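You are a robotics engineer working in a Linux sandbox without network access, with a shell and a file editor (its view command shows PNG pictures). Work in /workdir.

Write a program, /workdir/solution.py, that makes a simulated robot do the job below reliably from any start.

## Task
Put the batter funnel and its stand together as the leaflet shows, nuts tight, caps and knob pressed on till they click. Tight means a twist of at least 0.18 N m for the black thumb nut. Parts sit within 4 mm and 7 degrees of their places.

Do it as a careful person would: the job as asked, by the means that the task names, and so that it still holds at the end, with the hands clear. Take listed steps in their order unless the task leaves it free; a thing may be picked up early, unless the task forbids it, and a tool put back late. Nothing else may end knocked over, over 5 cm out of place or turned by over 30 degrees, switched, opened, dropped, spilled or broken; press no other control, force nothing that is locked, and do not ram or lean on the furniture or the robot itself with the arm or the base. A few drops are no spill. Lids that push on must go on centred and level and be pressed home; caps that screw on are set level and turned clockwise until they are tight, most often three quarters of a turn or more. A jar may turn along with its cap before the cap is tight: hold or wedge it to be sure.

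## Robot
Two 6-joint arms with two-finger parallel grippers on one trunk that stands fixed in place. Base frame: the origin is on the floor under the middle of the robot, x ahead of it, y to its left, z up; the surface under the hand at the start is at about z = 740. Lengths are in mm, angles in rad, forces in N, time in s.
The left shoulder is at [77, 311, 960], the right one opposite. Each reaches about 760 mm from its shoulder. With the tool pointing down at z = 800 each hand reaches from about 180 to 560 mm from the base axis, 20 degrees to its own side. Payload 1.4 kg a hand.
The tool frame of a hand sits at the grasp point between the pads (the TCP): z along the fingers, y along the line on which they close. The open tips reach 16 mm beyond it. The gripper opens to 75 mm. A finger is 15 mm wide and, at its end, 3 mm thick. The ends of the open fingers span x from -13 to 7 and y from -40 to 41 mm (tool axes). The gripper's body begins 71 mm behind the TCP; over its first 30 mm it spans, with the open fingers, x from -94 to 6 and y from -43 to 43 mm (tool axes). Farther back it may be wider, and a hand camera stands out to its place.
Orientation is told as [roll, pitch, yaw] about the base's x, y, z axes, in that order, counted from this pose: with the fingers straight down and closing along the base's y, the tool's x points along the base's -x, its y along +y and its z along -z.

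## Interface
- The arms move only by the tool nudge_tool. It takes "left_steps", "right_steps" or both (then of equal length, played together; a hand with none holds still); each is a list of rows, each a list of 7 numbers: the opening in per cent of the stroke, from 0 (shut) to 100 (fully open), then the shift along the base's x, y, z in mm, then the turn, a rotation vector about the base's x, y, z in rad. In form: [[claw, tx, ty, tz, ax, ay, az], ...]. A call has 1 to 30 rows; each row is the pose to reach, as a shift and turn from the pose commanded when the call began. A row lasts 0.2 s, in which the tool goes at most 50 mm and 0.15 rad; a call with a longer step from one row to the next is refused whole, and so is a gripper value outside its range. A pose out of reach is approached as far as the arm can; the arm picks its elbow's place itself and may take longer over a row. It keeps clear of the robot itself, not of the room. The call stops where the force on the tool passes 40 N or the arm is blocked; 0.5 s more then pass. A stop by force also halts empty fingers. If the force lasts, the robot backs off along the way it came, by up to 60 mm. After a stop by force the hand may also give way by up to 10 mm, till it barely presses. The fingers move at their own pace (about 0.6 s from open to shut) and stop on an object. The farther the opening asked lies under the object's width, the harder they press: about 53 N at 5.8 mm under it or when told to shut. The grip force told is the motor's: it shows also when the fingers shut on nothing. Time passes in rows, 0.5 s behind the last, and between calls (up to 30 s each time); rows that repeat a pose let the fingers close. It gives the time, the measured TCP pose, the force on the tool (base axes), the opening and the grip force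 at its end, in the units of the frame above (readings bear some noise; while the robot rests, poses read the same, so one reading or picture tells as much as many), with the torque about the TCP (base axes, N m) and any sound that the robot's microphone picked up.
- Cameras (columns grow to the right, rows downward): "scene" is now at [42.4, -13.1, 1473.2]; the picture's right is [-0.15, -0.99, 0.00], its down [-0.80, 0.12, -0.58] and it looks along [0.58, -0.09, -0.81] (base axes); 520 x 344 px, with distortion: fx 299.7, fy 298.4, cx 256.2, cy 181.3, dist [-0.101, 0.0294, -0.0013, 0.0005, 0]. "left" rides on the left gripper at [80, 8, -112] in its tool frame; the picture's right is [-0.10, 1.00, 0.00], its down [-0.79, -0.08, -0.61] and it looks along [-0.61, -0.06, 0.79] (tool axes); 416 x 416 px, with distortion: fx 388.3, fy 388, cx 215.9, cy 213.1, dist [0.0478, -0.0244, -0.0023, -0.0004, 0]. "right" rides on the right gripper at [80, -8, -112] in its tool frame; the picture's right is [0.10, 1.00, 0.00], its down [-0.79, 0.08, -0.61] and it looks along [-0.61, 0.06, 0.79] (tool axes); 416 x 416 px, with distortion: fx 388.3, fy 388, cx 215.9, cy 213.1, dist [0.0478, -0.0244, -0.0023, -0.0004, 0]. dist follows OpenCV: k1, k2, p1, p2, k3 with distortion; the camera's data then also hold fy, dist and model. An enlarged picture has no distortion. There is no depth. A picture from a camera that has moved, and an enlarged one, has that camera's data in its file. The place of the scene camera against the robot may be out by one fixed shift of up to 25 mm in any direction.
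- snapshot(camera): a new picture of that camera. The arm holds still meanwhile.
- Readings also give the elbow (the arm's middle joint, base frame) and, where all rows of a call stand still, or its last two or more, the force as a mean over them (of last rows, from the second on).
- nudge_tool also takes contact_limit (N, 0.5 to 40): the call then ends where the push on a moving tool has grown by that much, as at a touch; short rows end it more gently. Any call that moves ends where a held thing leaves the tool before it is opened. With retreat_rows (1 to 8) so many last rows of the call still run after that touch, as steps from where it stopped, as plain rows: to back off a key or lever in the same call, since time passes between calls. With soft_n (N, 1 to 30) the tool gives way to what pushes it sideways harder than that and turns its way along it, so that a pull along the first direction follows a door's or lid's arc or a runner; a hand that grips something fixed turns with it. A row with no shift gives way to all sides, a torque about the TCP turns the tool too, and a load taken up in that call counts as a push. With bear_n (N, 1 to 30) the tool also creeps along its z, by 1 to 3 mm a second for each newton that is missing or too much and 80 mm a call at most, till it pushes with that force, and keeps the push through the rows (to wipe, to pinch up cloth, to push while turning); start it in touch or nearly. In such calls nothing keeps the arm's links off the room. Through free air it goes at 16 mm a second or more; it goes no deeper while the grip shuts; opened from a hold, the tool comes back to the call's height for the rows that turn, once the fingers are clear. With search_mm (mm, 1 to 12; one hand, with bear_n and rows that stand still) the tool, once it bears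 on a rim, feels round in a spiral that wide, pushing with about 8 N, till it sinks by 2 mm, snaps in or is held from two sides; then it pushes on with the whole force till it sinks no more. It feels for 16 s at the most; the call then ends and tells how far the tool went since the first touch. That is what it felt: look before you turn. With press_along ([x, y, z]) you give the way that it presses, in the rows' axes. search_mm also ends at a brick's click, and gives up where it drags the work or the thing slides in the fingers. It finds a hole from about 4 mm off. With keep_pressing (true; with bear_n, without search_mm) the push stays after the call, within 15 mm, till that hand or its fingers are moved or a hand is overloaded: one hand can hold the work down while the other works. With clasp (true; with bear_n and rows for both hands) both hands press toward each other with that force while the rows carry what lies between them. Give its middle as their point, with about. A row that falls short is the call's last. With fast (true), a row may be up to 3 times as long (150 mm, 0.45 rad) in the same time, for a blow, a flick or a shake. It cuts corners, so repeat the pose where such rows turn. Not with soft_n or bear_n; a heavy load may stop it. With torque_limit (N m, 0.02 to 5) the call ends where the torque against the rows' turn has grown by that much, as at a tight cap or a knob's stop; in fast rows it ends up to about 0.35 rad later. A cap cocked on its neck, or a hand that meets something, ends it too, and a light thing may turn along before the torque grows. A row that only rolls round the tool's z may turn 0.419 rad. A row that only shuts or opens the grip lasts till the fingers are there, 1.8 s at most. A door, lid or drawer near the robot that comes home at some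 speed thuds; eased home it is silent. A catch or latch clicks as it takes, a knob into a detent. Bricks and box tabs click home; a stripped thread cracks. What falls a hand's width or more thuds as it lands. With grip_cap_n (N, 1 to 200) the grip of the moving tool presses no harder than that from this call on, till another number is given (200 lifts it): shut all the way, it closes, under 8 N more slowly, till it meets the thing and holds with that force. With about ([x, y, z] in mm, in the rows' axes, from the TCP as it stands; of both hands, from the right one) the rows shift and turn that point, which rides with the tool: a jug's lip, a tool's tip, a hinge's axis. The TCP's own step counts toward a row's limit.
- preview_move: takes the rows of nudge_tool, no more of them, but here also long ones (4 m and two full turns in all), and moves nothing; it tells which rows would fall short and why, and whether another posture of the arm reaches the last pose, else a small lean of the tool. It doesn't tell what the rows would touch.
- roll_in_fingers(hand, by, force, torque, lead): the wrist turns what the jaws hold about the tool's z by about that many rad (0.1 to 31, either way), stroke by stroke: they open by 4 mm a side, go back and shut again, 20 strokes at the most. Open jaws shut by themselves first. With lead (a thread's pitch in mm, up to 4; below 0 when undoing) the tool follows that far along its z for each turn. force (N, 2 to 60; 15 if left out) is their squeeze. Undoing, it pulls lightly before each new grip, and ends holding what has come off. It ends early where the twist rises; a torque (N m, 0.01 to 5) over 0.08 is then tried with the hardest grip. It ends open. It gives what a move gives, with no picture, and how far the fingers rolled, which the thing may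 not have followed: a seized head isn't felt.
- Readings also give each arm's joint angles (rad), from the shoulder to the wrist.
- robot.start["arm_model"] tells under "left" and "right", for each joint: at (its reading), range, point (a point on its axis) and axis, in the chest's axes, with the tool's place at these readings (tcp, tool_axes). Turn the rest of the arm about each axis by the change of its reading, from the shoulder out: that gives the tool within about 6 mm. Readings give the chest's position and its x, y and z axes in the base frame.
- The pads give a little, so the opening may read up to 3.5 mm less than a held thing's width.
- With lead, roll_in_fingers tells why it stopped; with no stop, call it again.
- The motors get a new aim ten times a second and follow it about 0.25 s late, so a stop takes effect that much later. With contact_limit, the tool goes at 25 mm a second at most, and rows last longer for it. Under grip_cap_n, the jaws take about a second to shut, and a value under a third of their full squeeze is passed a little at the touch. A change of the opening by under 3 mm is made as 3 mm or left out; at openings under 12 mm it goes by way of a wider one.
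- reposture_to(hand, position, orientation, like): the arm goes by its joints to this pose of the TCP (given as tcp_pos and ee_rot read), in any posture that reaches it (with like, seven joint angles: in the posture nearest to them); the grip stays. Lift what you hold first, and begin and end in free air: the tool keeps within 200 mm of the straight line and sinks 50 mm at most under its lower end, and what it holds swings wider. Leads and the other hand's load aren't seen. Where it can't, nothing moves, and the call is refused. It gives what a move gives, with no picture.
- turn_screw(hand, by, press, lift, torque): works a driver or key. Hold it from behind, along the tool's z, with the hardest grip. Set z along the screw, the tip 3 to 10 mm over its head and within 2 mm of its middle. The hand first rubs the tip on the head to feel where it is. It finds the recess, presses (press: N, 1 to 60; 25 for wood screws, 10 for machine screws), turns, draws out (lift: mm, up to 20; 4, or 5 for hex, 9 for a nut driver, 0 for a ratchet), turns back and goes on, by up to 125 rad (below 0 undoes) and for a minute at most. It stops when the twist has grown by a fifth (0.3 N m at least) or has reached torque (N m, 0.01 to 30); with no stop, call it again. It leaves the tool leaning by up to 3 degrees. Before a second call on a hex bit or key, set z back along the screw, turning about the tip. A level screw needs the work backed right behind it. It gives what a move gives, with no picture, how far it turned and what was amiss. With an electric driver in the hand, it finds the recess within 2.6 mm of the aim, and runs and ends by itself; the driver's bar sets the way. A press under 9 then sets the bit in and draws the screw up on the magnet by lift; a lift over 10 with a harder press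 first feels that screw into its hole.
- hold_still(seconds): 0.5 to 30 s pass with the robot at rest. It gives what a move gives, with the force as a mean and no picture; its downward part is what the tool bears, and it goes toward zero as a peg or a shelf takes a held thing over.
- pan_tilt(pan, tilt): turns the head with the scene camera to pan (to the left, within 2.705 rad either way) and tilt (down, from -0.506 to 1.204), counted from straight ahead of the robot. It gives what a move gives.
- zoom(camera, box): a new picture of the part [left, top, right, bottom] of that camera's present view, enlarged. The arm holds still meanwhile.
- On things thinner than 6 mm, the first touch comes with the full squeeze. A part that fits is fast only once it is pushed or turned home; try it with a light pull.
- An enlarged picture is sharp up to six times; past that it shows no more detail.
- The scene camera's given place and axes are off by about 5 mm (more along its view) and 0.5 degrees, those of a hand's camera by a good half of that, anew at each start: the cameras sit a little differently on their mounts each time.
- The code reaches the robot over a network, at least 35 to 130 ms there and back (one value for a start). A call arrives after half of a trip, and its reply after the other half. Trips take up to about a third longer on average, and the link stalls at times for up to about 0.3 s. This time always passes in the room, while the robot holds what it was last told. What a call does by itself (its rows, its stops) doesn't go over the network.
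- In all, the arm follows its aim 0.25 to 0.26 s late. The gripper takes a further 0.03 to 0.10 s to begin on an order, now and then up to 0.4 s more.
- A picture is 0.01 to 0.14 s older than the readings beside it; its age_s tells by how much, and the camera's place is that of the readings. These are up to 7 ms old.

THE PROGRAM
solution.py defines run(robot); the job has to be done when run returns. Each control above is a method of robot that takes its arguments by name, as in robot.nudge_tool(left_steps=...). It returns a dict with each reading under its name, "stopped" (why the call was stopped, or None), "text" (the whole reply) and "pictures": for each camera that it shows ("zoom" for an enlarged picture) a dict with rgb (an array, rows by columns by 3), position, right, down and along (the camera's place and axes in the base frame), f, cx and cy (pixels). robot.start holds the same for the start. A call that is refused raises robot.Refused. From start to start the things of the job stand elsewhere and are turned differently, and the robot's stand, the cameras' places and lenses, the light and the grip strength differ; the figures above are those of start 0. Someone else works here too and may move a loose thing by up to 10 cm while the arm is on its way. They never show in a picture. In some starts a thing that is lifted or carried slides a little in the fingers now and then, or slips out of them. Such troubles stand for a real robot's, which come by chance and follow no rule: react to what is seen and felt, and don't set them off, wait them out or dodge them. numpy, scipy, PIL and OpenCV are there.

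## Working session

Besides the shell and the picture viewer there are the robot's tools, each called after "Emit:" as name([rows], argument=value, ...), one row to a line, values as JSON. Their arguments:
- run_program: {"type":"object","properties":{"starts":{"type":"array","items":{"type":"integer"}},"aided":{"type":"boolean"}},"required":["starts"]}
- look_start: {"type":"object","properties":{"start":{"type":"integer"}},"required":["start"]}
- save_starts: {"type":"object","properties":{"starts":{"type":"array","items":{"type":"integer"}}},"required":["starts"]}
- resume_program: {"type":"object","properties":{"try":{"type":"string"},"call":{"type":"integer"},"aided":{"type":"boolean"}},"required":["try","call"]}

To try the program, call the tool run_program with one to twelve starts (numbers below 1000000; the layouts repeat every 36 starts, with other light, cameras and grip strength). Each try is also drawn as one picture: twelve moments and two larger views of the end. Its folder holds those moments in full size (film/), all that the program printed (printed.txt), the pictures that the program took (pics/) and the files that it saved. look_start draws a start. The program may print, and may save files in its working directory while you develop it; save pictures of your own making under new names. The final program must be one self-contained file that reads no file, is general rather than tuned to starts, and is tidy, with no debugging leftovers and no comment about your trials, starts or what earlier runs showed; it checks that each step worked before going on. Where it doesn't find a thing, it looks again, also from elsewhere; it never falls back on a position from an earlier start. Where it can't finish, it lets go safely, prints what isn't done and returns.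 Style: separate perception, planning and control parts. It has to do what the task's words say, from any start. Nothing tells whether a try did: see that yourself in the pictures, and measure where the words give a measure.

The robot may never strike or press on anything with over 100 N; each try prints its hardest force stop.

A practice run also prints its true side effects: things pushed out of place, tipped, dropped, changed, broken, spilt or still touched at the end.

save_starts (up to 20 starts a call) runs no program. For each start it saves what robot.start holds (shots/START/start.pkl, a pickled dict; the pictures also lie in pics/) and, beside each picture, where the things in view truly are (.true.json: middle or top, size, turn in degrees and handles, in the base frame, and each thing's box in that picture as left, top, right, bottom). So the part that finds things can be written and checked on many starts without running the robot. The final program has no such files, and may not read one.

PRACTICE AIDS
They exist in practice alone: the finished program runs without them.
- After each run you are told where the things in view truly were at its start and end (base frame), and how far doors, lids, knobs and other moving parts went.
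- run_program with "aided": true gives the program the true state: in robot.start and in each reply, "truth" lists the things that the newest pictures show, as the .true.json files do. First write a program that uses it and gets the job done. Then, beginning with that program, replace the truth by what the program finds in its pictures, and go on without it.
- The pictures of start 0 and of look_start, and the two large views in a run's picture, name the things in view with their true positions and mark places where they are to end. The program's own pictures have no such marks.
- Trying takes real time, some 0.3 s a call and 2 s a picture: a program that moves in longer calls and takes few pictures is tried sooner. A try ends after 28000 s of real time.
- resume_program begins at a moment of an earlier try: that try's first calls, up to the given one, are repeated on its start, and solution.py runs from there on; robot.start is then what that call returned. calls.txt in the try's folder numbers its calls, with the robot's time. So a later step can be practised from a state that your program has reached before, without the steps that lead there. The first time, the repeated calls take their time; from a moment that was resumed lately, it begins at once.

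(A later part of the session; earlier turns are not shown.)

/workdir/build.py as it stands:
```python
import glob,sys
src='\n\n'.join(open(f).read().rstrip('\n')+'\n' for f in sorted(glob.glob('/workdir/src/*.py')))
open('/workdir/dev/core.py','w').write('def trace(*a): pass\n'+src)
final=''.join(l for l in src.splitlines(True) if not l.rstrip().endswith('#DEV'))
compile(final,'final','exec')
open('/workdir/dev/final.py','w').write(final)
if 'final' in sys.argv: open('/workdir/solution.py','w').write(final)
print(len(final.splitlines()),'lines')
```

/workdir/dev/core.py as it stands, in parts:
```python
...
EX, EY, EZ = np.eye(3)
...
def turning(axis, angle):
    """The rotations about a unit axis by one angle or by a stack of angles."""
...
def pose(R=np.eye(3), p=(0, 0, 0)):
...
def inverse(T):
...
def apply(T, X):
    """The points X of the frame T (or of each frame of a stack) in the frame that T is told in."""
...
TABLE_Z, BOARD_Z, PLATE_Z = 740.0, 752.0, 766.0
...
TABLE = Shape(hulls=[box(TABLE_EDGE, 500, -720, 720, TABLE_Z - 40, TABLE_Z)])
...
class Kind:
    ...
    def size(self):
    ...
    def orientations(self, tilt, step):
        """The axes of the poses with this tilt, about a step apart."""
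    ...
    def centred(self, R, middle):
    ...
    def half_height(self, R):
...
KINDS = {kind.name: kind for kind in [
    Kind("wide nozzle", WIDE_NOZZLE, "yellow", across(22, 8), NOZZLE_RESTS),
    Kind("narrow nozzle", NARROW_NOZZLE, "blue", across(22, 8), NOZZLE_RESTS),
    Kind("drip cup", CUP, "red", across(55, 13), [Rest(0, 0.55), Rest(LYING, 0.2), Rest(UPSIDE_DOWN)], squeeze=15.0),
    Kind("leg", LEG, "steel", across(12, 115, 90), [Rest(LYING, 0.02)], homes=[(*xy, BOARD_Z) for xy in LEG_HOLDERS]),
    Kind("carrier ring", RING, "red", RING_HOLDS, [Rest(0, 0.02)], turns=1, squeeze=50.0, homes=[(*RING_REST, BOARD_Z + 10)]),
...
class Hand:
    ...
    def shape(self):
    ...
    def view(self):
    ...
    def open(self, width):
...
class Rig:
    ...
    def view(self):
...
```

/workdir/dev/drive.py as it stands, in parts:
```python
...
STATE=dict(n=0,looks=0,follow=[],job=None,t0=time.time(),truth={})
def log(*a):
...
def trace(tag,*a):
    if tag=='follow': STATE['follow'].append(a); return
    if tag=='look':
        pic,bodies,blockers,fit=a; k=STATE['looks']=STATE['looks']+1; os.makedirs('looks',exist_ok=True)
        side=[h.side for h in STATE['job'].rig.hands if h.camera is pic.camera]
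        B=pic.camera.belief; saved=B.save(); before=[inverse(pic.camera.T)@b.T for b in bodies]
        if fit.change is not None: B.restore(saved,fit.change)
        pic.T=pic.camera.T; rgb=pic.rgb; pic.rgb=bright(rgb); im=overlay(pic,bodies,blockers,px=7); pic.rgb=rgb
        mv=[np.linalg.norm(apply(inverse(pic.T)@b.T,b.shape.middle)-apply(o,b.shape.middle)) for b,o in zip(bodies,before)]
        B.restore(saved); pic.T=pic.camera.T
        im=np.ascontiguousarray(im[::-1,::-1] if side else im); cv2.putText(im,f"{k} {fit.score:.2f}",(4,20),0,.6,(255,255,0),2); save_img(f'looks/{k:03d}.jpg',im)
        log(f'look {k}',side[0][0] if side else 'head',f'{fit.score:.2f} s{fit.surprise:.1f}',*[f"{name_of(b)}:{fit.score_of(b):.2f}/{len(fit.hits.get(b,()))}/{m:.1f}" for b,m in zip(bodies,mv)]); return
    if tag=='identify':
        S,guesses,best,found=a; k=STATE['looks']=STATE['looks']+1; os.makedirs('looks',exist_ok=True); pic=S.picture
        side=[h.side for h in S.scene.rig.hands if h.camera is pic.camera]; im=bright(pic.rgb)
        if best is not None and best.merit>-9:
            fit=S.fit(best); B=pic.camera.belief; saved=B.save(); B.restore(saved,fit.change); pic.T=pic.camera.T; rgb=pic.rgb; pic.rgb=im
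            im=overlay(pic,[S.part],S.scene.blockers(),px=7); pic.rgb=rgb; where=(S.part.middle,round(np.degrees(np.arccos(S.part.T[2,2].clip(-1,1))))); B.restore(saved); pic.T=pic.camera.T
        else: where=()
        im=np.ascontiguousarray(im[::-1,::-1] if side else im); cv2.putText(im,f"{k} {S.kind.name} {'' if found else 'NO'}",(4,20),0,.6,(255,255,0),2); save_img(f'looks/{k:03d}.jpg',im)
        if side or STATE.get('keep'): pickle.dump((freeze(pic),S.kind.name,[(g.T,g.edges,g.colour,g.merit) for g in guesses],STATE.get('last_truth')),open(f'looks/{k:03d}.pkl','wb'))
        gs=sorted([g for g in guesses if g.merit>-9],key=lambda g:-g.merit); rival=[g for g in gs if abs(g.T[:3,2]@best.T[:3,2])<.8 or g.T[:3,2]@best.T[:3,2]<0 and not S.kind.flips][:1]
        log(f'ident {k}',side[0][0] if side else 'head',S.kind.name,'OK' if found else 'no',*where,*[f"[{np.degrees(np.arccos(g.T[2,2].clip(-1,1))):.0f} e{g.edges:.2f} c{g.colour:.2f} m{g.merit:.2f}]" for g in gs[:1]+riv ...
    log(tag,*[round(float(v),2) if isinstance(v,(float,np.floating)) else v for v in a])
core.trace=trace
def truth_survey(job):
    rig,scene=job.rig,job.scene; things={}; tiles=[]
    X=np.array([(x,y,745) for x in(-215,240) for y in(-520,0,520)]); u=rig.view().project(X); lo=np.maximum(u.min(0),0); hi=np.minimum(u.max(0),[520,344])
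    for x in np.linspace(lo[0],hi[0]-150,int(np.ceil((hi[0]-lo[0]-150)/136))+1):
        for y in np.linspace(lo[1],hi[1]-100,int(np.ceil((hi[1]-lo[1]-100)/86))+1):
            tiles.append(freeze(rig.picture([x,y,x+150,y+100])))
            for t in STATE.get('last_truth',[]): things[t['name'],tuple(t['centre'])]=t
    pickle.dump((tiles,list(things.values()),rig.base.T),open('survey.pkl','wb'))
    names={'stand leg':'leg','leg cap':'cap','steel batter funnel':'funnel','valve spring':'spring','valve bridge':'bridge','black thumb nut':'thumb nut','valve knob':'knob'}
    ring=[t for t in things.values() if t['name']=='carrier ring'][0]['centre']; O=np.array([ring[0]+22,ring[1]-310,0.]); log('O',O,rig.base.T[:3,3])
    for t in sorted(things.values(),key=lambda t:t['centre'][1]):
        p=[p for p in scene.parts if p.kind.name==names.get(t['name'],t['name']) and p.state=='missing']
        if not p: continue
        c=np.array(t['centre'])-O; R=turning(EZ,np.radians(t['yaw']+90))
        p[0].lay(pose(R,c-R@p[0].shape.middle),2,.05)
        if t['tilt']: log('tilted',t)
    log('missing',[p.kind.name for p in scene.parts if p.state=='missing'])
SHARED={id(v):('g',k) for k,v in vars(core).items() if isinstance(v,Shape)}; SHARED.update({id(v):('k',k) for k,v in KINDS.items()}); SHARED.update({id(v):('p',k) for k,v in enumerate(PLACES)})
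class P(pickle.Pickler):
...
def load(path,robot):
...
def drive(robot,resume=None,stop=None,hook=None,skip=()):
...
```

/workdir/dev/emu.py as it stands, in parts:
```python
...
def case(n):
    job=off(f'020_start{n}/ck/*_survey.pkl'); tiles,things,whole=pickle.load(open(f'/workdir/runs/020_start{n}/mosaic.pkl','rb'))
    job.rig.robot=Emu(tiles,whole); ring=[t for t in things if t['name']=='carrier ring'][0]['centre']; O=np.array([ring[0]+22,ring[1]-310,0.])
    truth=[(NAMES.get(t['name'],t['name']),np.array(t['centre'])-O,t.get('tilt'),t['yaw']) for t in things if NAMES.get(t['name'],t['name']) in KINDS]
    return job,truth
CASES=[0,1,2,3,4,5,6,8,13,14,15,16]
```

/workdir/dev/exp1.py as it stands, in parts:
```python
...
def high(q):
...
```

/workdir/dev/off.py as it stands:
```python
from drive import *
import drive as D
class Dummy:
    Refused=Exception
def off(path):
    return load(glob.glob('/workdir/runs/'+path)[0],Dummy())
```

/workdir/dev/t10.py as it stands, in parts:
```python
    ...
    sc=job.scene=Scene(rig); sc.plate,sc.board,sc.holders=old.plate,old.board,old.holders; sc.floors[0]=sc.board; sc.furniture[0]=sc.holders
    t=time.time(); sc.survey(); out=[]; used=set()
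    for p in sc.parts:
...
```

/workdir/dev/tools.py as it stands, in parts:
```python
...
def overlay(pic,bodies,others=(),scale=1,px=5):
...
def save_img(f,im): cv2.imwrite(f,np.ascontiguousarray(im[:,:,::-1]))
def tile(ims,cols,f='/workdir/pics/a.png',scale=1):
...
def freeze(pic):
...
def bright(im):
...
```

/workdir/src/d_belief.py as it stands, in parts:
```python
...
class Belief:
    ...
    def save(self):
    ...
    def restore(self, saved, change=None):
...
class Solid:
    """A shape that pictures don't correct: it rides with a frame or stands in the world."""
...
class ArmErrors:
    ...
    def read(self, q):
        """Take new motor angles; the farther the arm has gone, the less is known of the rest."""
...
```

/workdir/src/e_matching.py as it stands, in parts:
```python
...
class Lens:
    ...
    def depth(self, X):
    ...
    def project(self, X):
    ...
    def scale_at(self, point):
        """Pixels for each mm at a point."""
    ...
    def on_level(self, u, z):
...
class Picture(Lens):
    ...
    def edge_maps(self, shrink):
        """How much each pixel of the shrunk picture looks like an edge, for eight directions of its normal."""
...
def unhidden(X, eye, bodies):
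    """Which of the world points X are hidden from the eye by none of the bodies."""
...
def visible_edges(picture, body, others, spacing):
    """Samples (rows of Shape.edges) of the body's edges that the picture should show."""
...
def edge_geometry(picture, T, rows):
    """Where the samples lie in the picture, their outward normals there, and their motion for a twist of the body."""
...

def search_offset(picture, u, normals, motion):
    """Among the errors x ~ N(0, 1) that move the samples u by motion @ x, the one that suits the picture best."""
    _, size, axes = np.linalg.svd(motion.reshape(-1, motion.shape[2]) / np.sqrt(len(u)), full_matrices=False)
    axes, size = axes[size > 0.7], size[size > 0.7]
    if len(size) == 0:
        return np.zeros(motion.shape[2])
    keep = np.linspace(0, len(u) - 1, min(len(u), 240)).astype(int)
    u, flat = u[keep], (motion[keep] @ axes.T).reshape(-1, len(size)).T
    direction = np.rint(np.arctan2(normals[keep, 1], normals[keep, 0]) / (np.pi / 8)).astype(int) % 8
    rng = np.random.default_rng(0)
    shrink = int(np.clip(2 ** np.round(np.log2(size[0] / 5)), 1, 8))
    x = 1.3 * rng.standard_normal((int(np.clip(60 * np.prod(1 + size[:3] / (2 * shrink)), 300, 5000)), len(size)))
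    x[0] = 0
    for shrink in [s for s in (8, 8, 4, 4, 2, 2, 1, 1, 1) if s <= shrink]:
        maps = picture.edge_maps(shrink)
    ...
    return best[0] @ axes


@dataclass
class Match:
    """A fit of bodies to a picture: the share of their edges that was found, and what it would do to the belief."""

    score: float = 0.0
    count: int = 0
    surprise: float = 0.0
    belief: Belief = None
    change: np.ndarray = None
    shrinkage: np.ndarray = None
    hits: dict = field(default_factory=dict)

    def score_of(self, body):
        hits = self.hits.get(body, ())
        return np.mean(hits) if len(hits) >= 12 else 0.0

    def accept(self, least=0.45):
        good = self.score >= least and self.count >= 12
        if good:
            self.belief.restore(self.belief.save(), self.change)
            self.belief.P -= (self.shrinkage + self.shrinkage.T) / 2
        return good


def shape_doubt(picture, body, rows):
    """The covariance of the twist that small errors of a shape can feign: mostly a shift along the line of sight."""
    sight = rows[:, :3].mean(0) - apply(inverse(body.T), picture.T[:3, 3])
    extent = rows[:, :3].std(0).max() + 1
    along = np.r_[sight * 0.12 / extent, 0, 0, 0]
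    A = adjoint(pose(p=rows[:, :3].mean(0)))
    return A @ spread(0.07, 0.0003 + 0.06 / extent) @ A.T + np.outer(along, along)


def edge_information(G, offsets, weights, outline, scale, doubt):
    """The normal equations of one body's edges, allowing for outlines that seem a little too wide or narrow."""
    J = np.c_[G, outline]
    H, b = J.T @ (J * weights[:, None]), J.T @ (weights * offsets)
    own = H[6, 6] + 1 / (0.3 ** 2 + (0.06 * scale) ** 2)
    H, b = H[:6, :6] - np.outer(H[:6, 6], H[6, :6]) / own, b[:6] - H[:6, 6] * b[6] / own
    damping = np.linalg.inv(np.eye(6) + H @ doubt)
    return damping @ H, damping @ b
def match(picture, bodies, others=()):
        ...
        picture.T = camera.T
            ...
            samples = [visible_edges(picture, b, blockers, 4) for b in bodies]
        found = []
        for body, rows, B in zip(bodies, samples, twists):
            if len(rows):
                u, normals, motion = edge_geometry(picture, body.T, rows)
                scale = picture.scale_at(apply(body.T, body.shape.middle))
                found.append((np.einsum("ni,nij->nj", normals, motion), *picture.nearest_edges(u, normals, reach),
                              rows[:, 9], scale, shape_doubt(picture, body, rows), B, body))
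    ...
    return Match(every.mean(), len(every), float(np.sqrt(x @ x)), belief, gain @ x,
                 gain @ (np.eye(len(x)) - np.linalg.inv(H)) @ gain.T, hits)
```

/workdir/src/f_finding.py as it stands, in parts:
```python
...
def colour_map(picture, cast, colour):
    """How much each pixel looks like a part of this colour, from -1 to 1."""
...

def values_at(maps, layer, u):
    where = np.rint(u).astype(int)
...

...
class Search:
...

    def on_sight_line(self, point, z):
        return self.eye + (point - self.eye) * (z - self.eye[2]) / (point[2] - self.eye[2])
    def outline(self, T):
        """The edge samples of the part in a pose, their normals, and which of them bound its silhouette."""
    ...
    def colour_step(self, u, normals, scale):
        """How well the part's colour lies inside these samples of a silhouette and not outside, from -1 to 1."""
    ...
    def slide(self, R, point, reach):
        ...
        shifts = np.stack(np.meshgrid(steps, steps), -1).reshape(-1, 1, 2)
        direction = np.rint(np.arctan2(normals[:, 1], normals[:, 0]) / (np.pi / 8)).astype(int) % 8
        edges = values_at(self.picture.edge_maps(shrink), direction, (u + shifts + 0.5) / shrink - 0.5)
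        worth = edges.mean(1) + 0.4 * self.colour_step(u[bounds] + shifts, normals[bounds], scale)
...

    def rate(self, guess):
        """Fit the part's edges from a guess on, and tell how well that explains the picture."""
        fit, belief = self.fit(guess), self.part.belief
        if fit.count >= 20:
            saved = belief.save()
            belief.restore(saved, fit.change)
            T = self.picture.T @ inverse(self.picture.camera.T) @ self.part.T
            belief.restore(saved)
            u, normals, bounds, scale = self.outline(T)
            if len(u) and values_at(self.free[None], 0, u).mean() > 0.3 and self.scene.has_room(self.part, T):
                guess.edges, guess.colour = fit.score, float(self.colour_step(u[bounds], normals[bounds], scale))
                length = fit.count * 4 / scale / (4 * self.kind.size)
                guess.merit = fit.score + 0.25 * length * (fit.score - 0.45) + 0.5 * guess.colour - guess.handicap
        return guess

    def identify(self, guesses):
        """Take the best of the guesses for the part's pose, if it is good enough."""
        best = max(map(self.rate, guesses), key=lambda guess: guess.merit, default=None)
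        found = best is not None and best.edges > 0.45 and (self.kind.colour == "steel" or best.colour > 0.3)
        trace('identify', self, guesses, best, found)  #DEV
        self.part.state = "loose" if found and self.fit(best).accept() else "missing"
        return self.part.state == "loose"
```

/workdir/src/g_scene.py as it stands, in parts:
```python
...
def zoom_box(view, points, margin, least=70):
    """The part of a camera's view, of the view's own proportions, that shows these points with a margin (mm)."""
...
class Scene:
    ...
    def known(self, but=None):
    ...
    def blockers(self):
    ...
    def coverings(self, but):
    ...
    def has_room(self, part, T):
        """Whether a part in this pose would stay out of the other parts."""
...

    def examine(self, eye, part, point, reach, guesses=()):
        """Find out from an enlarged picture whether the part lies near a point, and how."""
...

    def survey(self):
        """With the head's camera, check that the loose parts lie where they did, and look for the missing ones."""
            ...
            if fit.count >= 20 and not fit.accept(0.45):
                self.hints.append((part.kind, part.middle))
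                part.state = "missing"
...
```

```bash
cd /workdir; python3 - <<'E'
s=open('src/f_finding.py').read()
a=s.index('@dataclass\nclass Guess')
b=s.index('    def on_sight_line')
s=s[:a]+'''@dataclass
class Guess:
    """A pose that a part may have, how far off it may be, and how much less likely it is than a plain rest.

    Once rated, it tells the share of the part's edges that was found, the same for the silhouette's weakest side,
    and how well the colours suit.
    """

    T: np.ndarray
    shift: tuple
    turn: tuple
    handicap: float = 0.0
    edges: float = 0.0
    weakest: float = 0.0
    colour: float = 0.0
    merit: float = -np.inf


class Search:
    """A picture in which a part is looked for. What known things cover says nothing for or against it."""

    def __init__(self, scene, eye, picture, part):
        self.scene, self.picture, self.part, self.kind = scene, picture, part, part.kind
        self.eye = picture.T[:3, 3]
        grid = np.stack(np.meshgrid(*[np.arange(1.5, n, 4) for n in picture.size]), -1)
        X = picture.on_level(grid.reshape(-1, 2), BOARD_Z)
        free = (picture.depth(X) > 0) & (X[:, :2] > TABLE.low[:2]).all(1) & (X[:, :2] < TABLE.high[:2]).all(1)
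        free[free] = unhidden(X[free], self.eye, scene.coverings(part))
        free = cv2.erode(np.float32(free).reshape(grid.shape[:2]), np.ones((3, 3)))
        self.free = cv2.resize(free, None, fx=4, fy=4)[:picture.size[1], :picture.size[0]]
        self.colours = colour_map(picture, eye.cast, self.kind.colour) * self.free

    def patches(self):
        """Points, each with its weight, where the picture shows a patch of the part's colour and size."""
        picture, kind = self.picture, self.kind
        evidence, least = np.maximum(self.colours, 0), 0.05 if kind.large else 0.2
        if kind.colour == "steel":
            evidence, least = evidence * picture.edge_maps(1).max(0), 0.1
        sigma = min(kind.size / 3.5 * picture.scale_at(picture.on_level(picture.size / 2, BOARD_Z)[0]), 70)
        height = max(kind.half_height(turning(EY, rest.tilt)) for rest in kind.rests)
        return [(weight, picture.on_level(at[::-1], BOARD_Z + height)[0])
                for weight, at in peaks(cv2.GaussianBlur(evidence, (0, 0), sigma), 2 * sigma, least)]

    def outlines(self, rest):
        """Points, each with its weight, where the picture shows edges like those of the part in this rest."""
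        picture, kind = self.picture, self.kind
        middle = picture.on_level(picture.size / 2, BOARD_Z + kind.half_height(turning(EY, rest.tilt)))[0]
        scale = picture.scale_at(middle)
        shrink = int(np.clip(2 ** np.round(np.log2(2.5 * scale)), 1, 8))
        steps = np.arange(-170, 171, 4.0)
        shifts = np.stack(np.meshgrid(steps, steps, [0.0]), -1).reshape(-1, 1, 3)
        maps = picture.edge_maps(shrink)
        maps = (maps - maps.mean(0)) * cv2.resize(self.free, maps.shape[:0:-1])
        maps = np.pad(maps, ((0, 0), (1, 1), (1, 1)))
        worth = 0
        for R in kind.orientations(rest.tilt, 0.16)[::1 if kind.turns == 0 else 3]:
            T = kind.centred(R, middle)
            rows = visible_edges(picture, Solid(kind.shape, at=T), [], kind.size * scale / 12)
            if len(rows) >= 12:
                u = picture.project(apply(T, rows[:, :3]) + shifts)
                edges = values_at(maps, directions(edge_geometry(picture, T, rows)[1]), (u + 0.5) / shrink + 0.5)
                worth = np.maximum(worth, edges.mean(1))
        worth = np.float32(worth + 0 * shifts[:, 0, 0]).reshape(len(steps), -1)
        return [(weight, middle + [*steps[at[::-1]], 0]) for weight, at in peaks(worth, 20, 0.06)]

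'''+s[b:]
s=s.replace('''def values_at(maps, layer, u):''','''def peaks(values, apart, least):
    """The highest local peaks of a map, as (value, [row, column])."""
    at = np.argwhere((values == cv2.dilate(values, np.ones((int(apart) | 1,) * 2))) & (values > least))
    return sorted(zip(values[tuple(at.T)], at), key=lambda peak: -peak[0])[:8]


def values_at(maps, layer, u):''')
s=s.replace('''        direction = np.rint(np.arctan2(normals[:, 1], normals[:, 0]) / (np.pi / 8)).astype(int) % 8
        edges = values_at(self.picture.edge_maps(shrink), direction, (u + shifts + 0.5) / shrink - 0.5)''','''        edges = values_at(self.picture.edge_maps(shrink), directions(normals), (u + shifts + 0.5) / shrink - 0.5)''')
a=s.index('    def rate(self, guess)')
s=s[:a]+'''    def rate(self, guess):
        """Fit the part's edges from a guess on, and tell how well that explains the picture."""
        fit, belief = self.fit(guess), self.part.belief
        self.part.state = "missing"
        if fit.count >= 20:
            saved = belief.save()
            belief.restore(saved, fit.change)
            T = self.picture.T @ inverse(self.picture.camera.T) @ self.part.T
            belief.restore(saved)
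            u, normals, bounds, scale = self.outline(T)
            length = fit.count / scale / self.kind.size
            if length > 0.35 and self.scene.has_room(self.part, T):
                guess.edges, guess.colour = fit.score, float(self.colour_step(u[bounds], normals[bounds], scale))
                guess.weakest = fit.weakest_side(self.part)
                guess.merit = fit.score + 0.25 * length * (fit.score - 0.45) + 0.5 * guess.colour - guess.handicap
                guess.length, guess.fitted = length, T  #DEV
        return guess

    def convinces(self, guess):
        return guess.edges > 0.55 and (self.kind.colour == "steel" or guess.colour > 0.5)

    def adopt(self, guess):
        self.part.state = "loose" if self.fit(guess).accept() else "missing"
'''
open('src/f_finding.py','w').write(s)

s=open('src/e_matching.py').read()
s=s.replace('''def search_offset(''','''def directions(normals):
    """Which of a picture's edge maps suits each normal."""
    return np.rint(np.arctan2(normals[:, 1], normals[:, 0]) / (np.pi / 8)).astype(int) % 8


def search_offset(''')
s=s.replace('''    direction = np.rint(np.arctan2(normals[keep, 1], normals[keep, 0]) / (np.pi / 8)).astype(int) % 8
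    rng = np.random.default_rng(0)''','''    direction, rng = directions(normals[keep]), np.random.default_rng(0)''')
s=s.replace('''    hits: dict = field(default_factory=dict)
''','''    hits: dict = field(default_factory=dict)
    normals: dict = field(default_factory=dict)
''')
s=s.replace('''    def accept(self, least=0.45):''','''    def weakest_side(self, body):
        """The share of edges found on that side of the body's outline where it is least."""
        angles = np.arange(8) * np.pi / 4
        sides = (self.normals[body] @ [np.cos(angles), np.sin(angles)] > 0.7).T
        return min((self.hits[body][side].mean() for side in sides if side.sum() >= 4), default=0.0)

    def accept(self, least=0.45):''')
s=s.replace('''        found = []
        for body, rows, B in zip''','''        found, outward = [], {}
        for body, rows, B in zip''')
s=s.replace('''                scale = picture.scale_at(apply(body.T, body.shape.middle))
''','''                scale, outward[body] = picture.scale_at(apply(body.T, body.shape.middle)), normals * rows[:, 9:]
''')
s=s.replace("@ gain.T, hits)","@ gain.T, hits, outward)")
open('src/e_matching.py','w').write(s)

s=open('src/g_scene.py').read()
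a=s.index('    def examine(')
b=s.index('    def survey(')
s=s[:a]+'''    def examine(self, eye, parts, point, reach, guesses=()):
        """Find out from an enlarged picture whether one of these parts lies near a point, and how.

        Returns the merit of the best guess.
        """
        picture = eye.picture(zoom_box(eye.view(), point, 0.6 * max(part.kind.size for part in parts) + reach + 6))
        for part in parts:
            part.state = "missing"
        rated = [(search, search.rate(guess)) for search in [Search(self, eye, picture, part) for part in parts]
                 for guess in [*guesses, *(search.guesses(point, reach) if reach else [])]]
        search, best = max(rated, key=lambda pair: pair[1].merit, default=(None, None))
        trace('identify', picture, rated, search, best)  #DEV
        if best is None:
            return -np.inf
        if search.convinces(best):
            search.adopt(best)
        return best.merit

    def in_holder(self, eye, part):
        """Look for a missing part in its holders."""
        for home in part.kind.homes:
            poses = [pose(R, apply(self.holders.T, home)) for R in part.kind.orientations(0, 0.4)[:8]]
            guesses = [Guess(T, (1.5, 1.5, 0.8), (0.02, 0.02, 0.15)) for T in poses if self.has_room(part, T)]
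            if guesses and part.state == "missing":
                self.examine(eye, [part], apply(poses[0], part.shape.middle), 0, guesses)

    def missing(self, kind):
        return next((p for p in self.parts if p.kind is kind and p.state == "missing"), None)

    def rivals(self, kind):
        """One missing part of this kind, and of each other kind that could be taken for it."""
        kinds = [k for k in KINDS.values() if k.colour == kind.colour and 0.7 < k.size / kind.size < 1.4]
        return list(filter(None, map(self.missing, [kind] if kind.large else kinds)))

    def try_spots(self, eye, kind, spots):
        """Examine weighted spots, the likeliest first, while a part of this kind is missing."""
        tried = []
        for _, spot in sorted(spots, key=lambda pair: -pair[0]):
            covered = any(np.linalg.norm(p.middle - spot) < p.kind.size / 2 for p in self.known() if not p.kind.large)
            new = all(np.linalg.norm(spot - other) > kind.size / 2 for other in tried)
            if self.missing(kind) and new and not covered and len(tried) < (4 if kind.large else 14):
                tried.append(spot)
                parts = self.rivals(kind)
                merit = self.examine(eye, parts, spot, 14 if kind.large and kind.colour == "steel" else 0.3 * kind.size + 3)
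                if all(part.state == "missing" for part in parts):
                    self.hints.append((merit, kind, spot))

    def scan(self, eye, boxes):
        """Look for the missing parts, the largest first, in these parts of a camera's view."""
        pictures = [eye.picture(box) for box in boxes]
        for kind in sorted(KINDS.values(), key=lambda kind: -kind.size):
            for rest in kind.rests if kind.large and kind.colour == "steel" else [None]:
                if self.missing(kind):
                    searches = [Search(self, eye, picture, self.missing(kind)) for picture in pictures]
                    self.try_spots(eye, kind, sum((s.outlines(rest) if rest else s.patches() for s in searches), []))

'''+s[b:]
s=s.replace("self.hints.append((part.kind, part.middle))","self.hints.append((1.0, part.kind, part.middle))")
open('src/g_scene.py','w').write(s)

s=open('dev/drive.py').read()
a=s.index("    if tag=='identify':"); b=s.index("    log(tag,*[round")
s=s[:a]+'''    if tag=='identify':
        pic,rated,S,best=a; k=STATE['looks']=STATE['looks']+1; os.makedirs('looks',exist_ok=True)
        side=[h.side for h in STATE['job'].rig.hands if h.camera is pic.camera]; im=bright(pic.rgb); where=(); found=best is not None and S.convinces(best)
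        tilt=lambda T: round(np.degrees(np.arccos(T[2,2].clip(-1,1))))
        if best is not None and best.merit>-9:
            rgb=pic.rgb; pic.rgb=im; im=overlay(pic,[Solid(S.kind.shape,at=best.fitted)],S.scene.blockers(),px=7); pic.rgb=rgb; where=(apply(best.fitted,S.kind.shape.middle),)
        name=S.kind.name if S else '-'
        im=np.ascontiguousarray(im[::-1,::-1] if side else im); cv2.putText(im,f"{k} {name} {'' if found else 'NO'}",(4,20),0,.6,(255,255,0),2); save_img(f'looks/{k:03d}.jpg',im)
        gs=sorted([(s,g) for s,g in rated if g.merit>-9],key=lambda p:-p[1].merit)
        STATE.setdefault('rated',[]).append((k,[(s.kind.name,apply(g.fitted,s.kind.shape.middle),tilt(g.fitted),g.edges,g.weakest,g.colour,g.length,g.merit) for s,g in gs]))
        if side or STATE.get('keep'): pickle.dump((freeze(pic),[(s.kind.name,g) for s,g in gs],STATE.get('last_truth')),open(f'looks/{k:03d}.pkl','wb'))
        rival=[(s,g) for s,g in gs if s is not S or (abs if s.kind.flips else float)(g.fitted[:3,2]@best.fitted[:3,2])<.8][:1]
        log(f'ident {k}',side[0][0] if side else 'head',name,'OK' if found else 'no',*where,*[f"[{s.kind.name[-3:]} {tilt(g.fitted)} e{g.edges:.2f} w{g.weakest:.2f} c{g.colour:.2f} l{g.length:.1f} m{g.merit:.2f}]" for s,g in gs[:1]+rival]); return
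'''+s[b:]
a=s.index('def truth_survey'); b=s.index('SHARED={')
s=s[:a]+s[b:]
open('dev/drive.py','w').write(s)
s=open('dev/t10.py').read()
s=s.replace("t=time.time(); sc.survey()","STATE['rated']=[]; t=time.time(); sc.survey(); pickle.dump((STATE['rated'],truth),open('rated.pkl','wb'))")
open('dev/t10.py','w').write(s)
E
python3 build.py; cd dev; export OMP_NUM_THREADS=1; (python3 t10.py 0 1 2 3 4 5 > /tmp/a.txt 2>&1 &  python3 t10.py 6 8 13 14 15 16 > /tmp/b.txt 2>&1; wait); cut -c1-420 /tmp/a.txt /tmp/b.txt
```

```text
2124 lines
0 19s 22 looks funnel [  64.2 -346.2  819.7] err [-3.8  2.8  4.7] tilt 0/0; spring [-54.9  52.6 779. ] err [-91.9 251.6  14. ] tilt 0/0
1 18s 20 looks cap [-193.3  -19.3  747. ] err [ 0.7 -0.3  0. ] tilt 1/180; funnel [  69.  -396.3  819.1] err [-3.   2.7  4.1] tilt 0/0; spring [-54.8 -52.7 779. ] err [ 70.2 146.3  14. ] tilt 0/0; bridge [ -39.  -373.2  763.5] err [-2.   2.8  3.5] tilt 5/5
2 24s 28 looks drip cup [132.3 186.  762.9] err [ 0.3  0.  -0.1] tilt 180/0; spring [-55.3 -54.7 779.1] err [ 90.7 -15.7  14.1] tilt 0/0; MISSING thumb nut
3 25s 23 looks cap [165.2 174.1 746.9] err [ 11.2   3.1 -12.1] tilt 0/0; funnel [ 102.  -385.4  819.1] err [-4.   2.6  4.1] tilt 0/0; spring [-54.9  52.5 779. ] err [-233.9  256.5   33. ] tilt 0/90
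4 17s 19 looks cap [  50.3 -688.6  749.1] err [ 223.3 -643.6    0.1] tilt 90/86; cap [-184.9  268.6  747.1] err [ 1.1 -0.4  0.1] tilt 0/180; spring [-173.6  -46.4  752. ] err [-17.6 157.6 -13. ] tilt 70/0
5 33s 35 looks MISSING cap; funnel [  99.7 -320.9  818.6] err [-3.3  2.1  3.6] tilt 0/0; spring [-56.9  55.8 772.9] err [ 44.1 257.8   7.9] tilt 89/0
6 29s 35 looks cap [-172.5   71.6  747.1] err [ 1.5 -0.4 -1.9] tilt 1/90; MISSING cap; funnel [  62.4 -357.1  817.4] err [-2.6  2.9  2.4] tilt 1/0; spring [-200.3  235.7  746.8] err [-26.3 624.7   0.8] tilt 90/90
8 27s 28 looks funnel [ 110.3 -356.1  819.9] err [-3.7  2.9  4.9] tilt 0/0; spring [-54.4 -52.8 778.9] err [ 97.6 -20.8  13.9] tilt 0/0; MISSING bridge
13 46s 42 looks drip cup [-147.5  280.7  762.9] err [ 0.5  0.7 -0.1] tilt 178/0; MISSING cap; spring [-173.3  122.2  751.9] err [-76.3 310.2 -13.1] tilt 72/0; MISSING thumb nut
14 33s 35 looks drip cup [ 27.1 169.8 762.9] err [ 0.1 -0.2 -0.1] tilt 179/0; cap [-150.9  282.8  761.1] err [-1.9 -2.2  2.1] tilt 90/0; cap [-126.6  183.6  761. ] err [-1.6 -1.4  2. ] tilt 90/0; MISSING cap; funnel [  65.  -340.1  818.4] err [-3.   1.9  3.4] tilt 0/0; spring [-174.   188.5  752.4] err [-94.  366.5 -12.6] tilt 67/0; thumb nut [-114.6 -427.8  747. ] err [  5.4  -5.8 -12. ] tilt 0/0
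15 30s 33 looks MISSING wide nozzle; MISSING narrow nozzle; MISSING cap; funnel [ 112.2 -319.3  819.4] err [-2.8  2.7  4.4] tilt 0/0; spring [-55.2  53.  779. ] err [133.8 145.   33. ] tilt 0/90; bridge [ -42.3 -313.4  761. ] err [ 2.7 -3.4 -4. ] tilt 2/0
16 32s 35 looks MISSING cap; funnel [  77.3 -366.6  820.4] err [-4.7  3.4  5.4] tilt 1/0; spring [-166.7   42.9  746.9] err [-204.7  245.9  -18.1] tilt 88/0
```

```bash
cd /workdir/dev; cat > t11.py <<'E'
import pickle,numpy as np,sys
rows=[]
for n in [0,1,2,3,4,5,6,8,13,14,15,16]:
    rated,truth=pickle.load(open(f'/tmp/w/{n}/rated.pkl','rb'))
    for k,gs in rated:
        if not gs: continue
        name,mid,tilt,e,w,c,l,m=gs[0]
        near=[x for x in truth if x[0]==name and np.linalg.norm(x[1]-mid)<(25 if name in('bridge','funnel') else 7)]
        rows.append((name,bool(near),m,f"{n}.{k}:e{e*100:.0f} w{w*100:.0f} c{c*100:.0f} m{m*100:.0f}"+(f" t{tilt}/{near[0][2]}" if near and abs(tilt-near[0][2])>8 else '')))
for name in sys.argv[1:] or sorted({r[0] for r in rows}):
    T=sorted([r for r in rows if r[0]==name and r[1]],key=lambda r:r[2]); F=sorted([r for r in rows if r[0]==name and not r[1]],key=lambda r:-r[2])
    print(name,len(T),'TRUE',' | '.join(r[3] for r in T[:6])); print('   ',len(F),'FALSE',' | '.join(r[3] for r in F[:7]))
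E
python3 t11.py
```

```text
bridge 12 TRUE 15.8:e76 w24 c64 m116 | 6.9:e77 w29 c59 m116 | 16.8:e78 w32 c59 m117 | 5.8:e78 w69 c61 m118 | 4.7:e77 w33 c64 m118 | 0.8:e78 w32 c66 m120
    14 FALSE 8.10:e50 w27 c44 m74 | 8.9:e45 w0 c28 m60 | 1.7:e45 w14 c3 m46 | 6.7:e36 w23 c16 m42 | 5.7:e37 w17 c9 m39 | 0.7:e34 w12 c13 m37 | 15.7:e38 w22 c1 m36
cap 31 TRUE 16.26:e74 w65 c18 m90 | 6.16:e65 w22 c61 m101 t1/90 | 5.22:e53 w40 c98 m105 t90/0 | 5.18:e53 w40 c98 m105 t90/0 | 0.16:e64 w18 c100 m120 | 0.17:e72 w0 c81 m120
    100 FALSE 3.18:e100 w100 c90 m153 | 4.13:e73 w17 c57 m112 | 13.31:e84 w62 c43 m108 | 13.18:e80 w50 c40 m106 | 14.32:e78 w0 c48 m105 | 6.33:e84 w75 c28 m103 | 5.29:e74 w8 c46 m101
carrier ring 12 TRUE 3.4:e71 w61 c64 m120 | 4.4:e71 w63 c65 m121 | 5.4:e72 w60 c64 m121 | 0.4:e73 w61 c64 m124 | 14.4:e73 w62 c66 m124 | 13.4:e73 w61 c65 m124
    0 FALSE 
drip cup 12 TRUE 6.11:e59 w33 c94 m112 | 15.10:e56 w4 c100 m113 | 8.12:e57 w3 c100 m114 | 4.8:e60 w5 c96 m116 | 2.8:e63 w21 c100 m118 t180/0 | 16.10:e60 w29 c100 m119
    0 FALSE 
funnel 12 TRUE 3.9:e56 w27 c0 m61 | 4.5:e59 w54 c0 m65 | 0.9:e59 w33 c0 m66 | 13.9:e60 w29 c0 m68 | 2.5:e60 w50 c0 m68 | 16.9:e61 w34 c0 m69
    10 FALSE 15.5:e29 w19 c0 m22 | 1.5:e26 w15 c0 m16 | 6.5:e23 w15 c0 m13 | 5.5:e23 w12 c0 m13 | 8.5:e20 w13 c0 m10 | 16.5:e18 w8 c0 m6 | 3.5:e19 w8 c0 m5
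knob 2 TRUE 13.12:e92 w79 c100 m156 | 15.12:e94 w85 c100 m157
    10 FALSE 8.14:e92 w87 c97 m153 | 16.12:e90 w80 c99 m152 | 3.14:e89 w83 c99 m151 | 1.13:e88 w75 c100 m149 | 6.13:e95 w92 c72 m145 | 2.12:e83 w70 c100 m143 | 14.13:e87 w73 c77 m140
leg 36 TRUE 3.3:e91 w94 c0 m96 | 2.3:e92 w92 c0 m97 | 14.3:e93 w94 c0 m98 | 6.3:e93 w94 c0 m99 | 13.3:e93 w60 c0 m99 | 5.3:e93 w96 c0 m100
    0 FALSE 
narrow nozzle 11 TRUE 16.21:e75 w42 c86 m131 | 0.22:e83 w64 c69 m132 | 3.23:e86 w65 c64 m134 | 8.28:e93 w90 c50 m136 | 6.21:e94 w84 c53 m137 | 5.21:e87 w63 c67 m139
    0 FALSE 
spring 0 TRUE 
    20 FALSE 15.11:e74 w31 c0 m80 | 2.11:e72 w54 c0 m77 | 8.13:e72 w50 c0 m77 | 1.12:e69 w49 c0 m74 | 16.11:e65 w20 c0 m72 | 5.12:e66 w0 c0 m72 | 0.12:e68 w34 c0 m72
thumb nut 22 TRUE 2.17:e68 w21 c46 m104 | 6.17:e71 w44 c68 m114 | 14.19:e68 w31 c85 m119 | 5.19:e69 w15 c87 m121 | 3.20:e72 w50 c81 m122 | 4.15:e72 w30 c82 m123
    24 FALSE 14.18:e73 w59 c82 m122 | 13.23:e71 w0 c36 m93 | 8.25:e77 w36 c12 m90 | 8.16:e75 w23 c10 m86 | 2.14:e68 w17 c8 m82 | 8.24:e52 w20 c54 m82 | 2.21:e58 w18 c39 m76
valve rod 12 TRUE 3.6:e95 w77 c0 m103 | 14.6:e95 w89 c0 m103 | 16.6:e96 w73 c0 m104 | 13.6:e96 w91 c0 m105 | 0.6:e97 w75 c0 m105 | 8.6:e97 w92 c0 m105
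    0 FALSE 
wide nozzle 11 TRUE 8.27:e81 w81 c82 m139 | 14.20:e79 w59 c93 m140 | 0.21:e82 w58 c86 m141 | 1.18:e95 w84 c52 m143 | 5.20:e85 w33 c86 m144 | 3.22:e95 w83 c53 m144
    0 FALSE 
```

```bash
cd /workdir/dev; cat > t12.py <<'E'
from emu import *
ims=[]
for n in CASES:
    job,truth=case(n); rig=job.rig
    for x in truth:
        if x[0]=='spring':
            pic=rig.picture(zoom_box(rig.view(),x[1],40)); im=bright(pic.rgb)[:,88:432].copy(); cv2.putText(im,f"{n} {x[1].round()} {x[2]}",(4,20),0,.6,(255,255,0),2); ims.append(im); break
    if n==0: print(sorted({t['name'] for t in pickle.load(open(f'/workdir/runs/020_start{n}/mosaic.pkl','rb'))[1]}))
tile(ims,6,scale=.72)
E
python3 t12.py
```

```text
['black thumb nut', 'carrier ring', 'drip cup', 'leg cap', 'narrow nozzle', 'stand leg', 'steel batter funnel', 'valve bridge', 'valve rod', 'valve spring', 'wide nozzle']
```

View /workdir/pics/a.png

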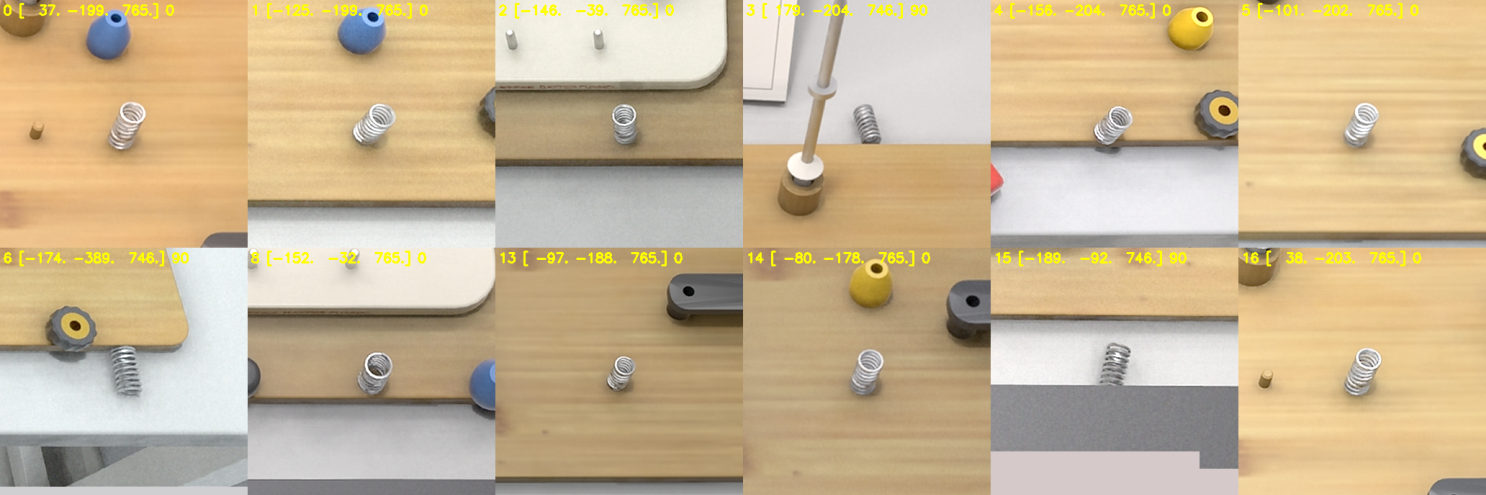

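```bash
cd /workdir/dev; cat > t12.py <<'E'
from emu import *
def ripple(pic,scale):
    g=np.log(cv2.GaussianBlur(pic.rgb.astype(np.float32).mean(2),(0,0),max(.25*scale,.5))+6)
    disc=lambda mm: cv2.getStructuringElement(cv2.MORPH_ELLIPSE,(int(mm*scale)|1,)*2)
    r=cv2.morphologyEx(g,cv2.MORPH_CLOSE,disc(3.6))-cv2.morphologyEx(g,cv2.MORPH_OPEN,disc(3.6))
    return cv2.morphologyEx(cv2.GaussianBlur(r,(0,0),.7*scale),cv2.MORPH_OPEN,disc(6))
ims=[]
for n in [0,2,3,6,13,15]:
    job,truth=case(n); rig=job.rig
    x=[x for x in truth if x[0]=='spring'][0]
    for m in (135,95):
        pic=rig.picture(zoom_box(rig.view(),x[1],m)); r=ripple(pic,pic.scale_at(x[1])); u=pic.project(x[1]).astype(int)
        im=np.uint8(np.clip(r*600,0,255))[...,None].repeat(3,2); cv2.circle(im,(int(u[0]),int(u[1])),25,(0,255,0)); cv2.putText(im,f"{n} {m} {r[u[1],u[0]]:.2f}",(4,20),0,.7,(255,255,0),2); ims.append(im)
tile(ims,4,scale=.7)
E
python3 t12.py
```

```text
(no output)
```

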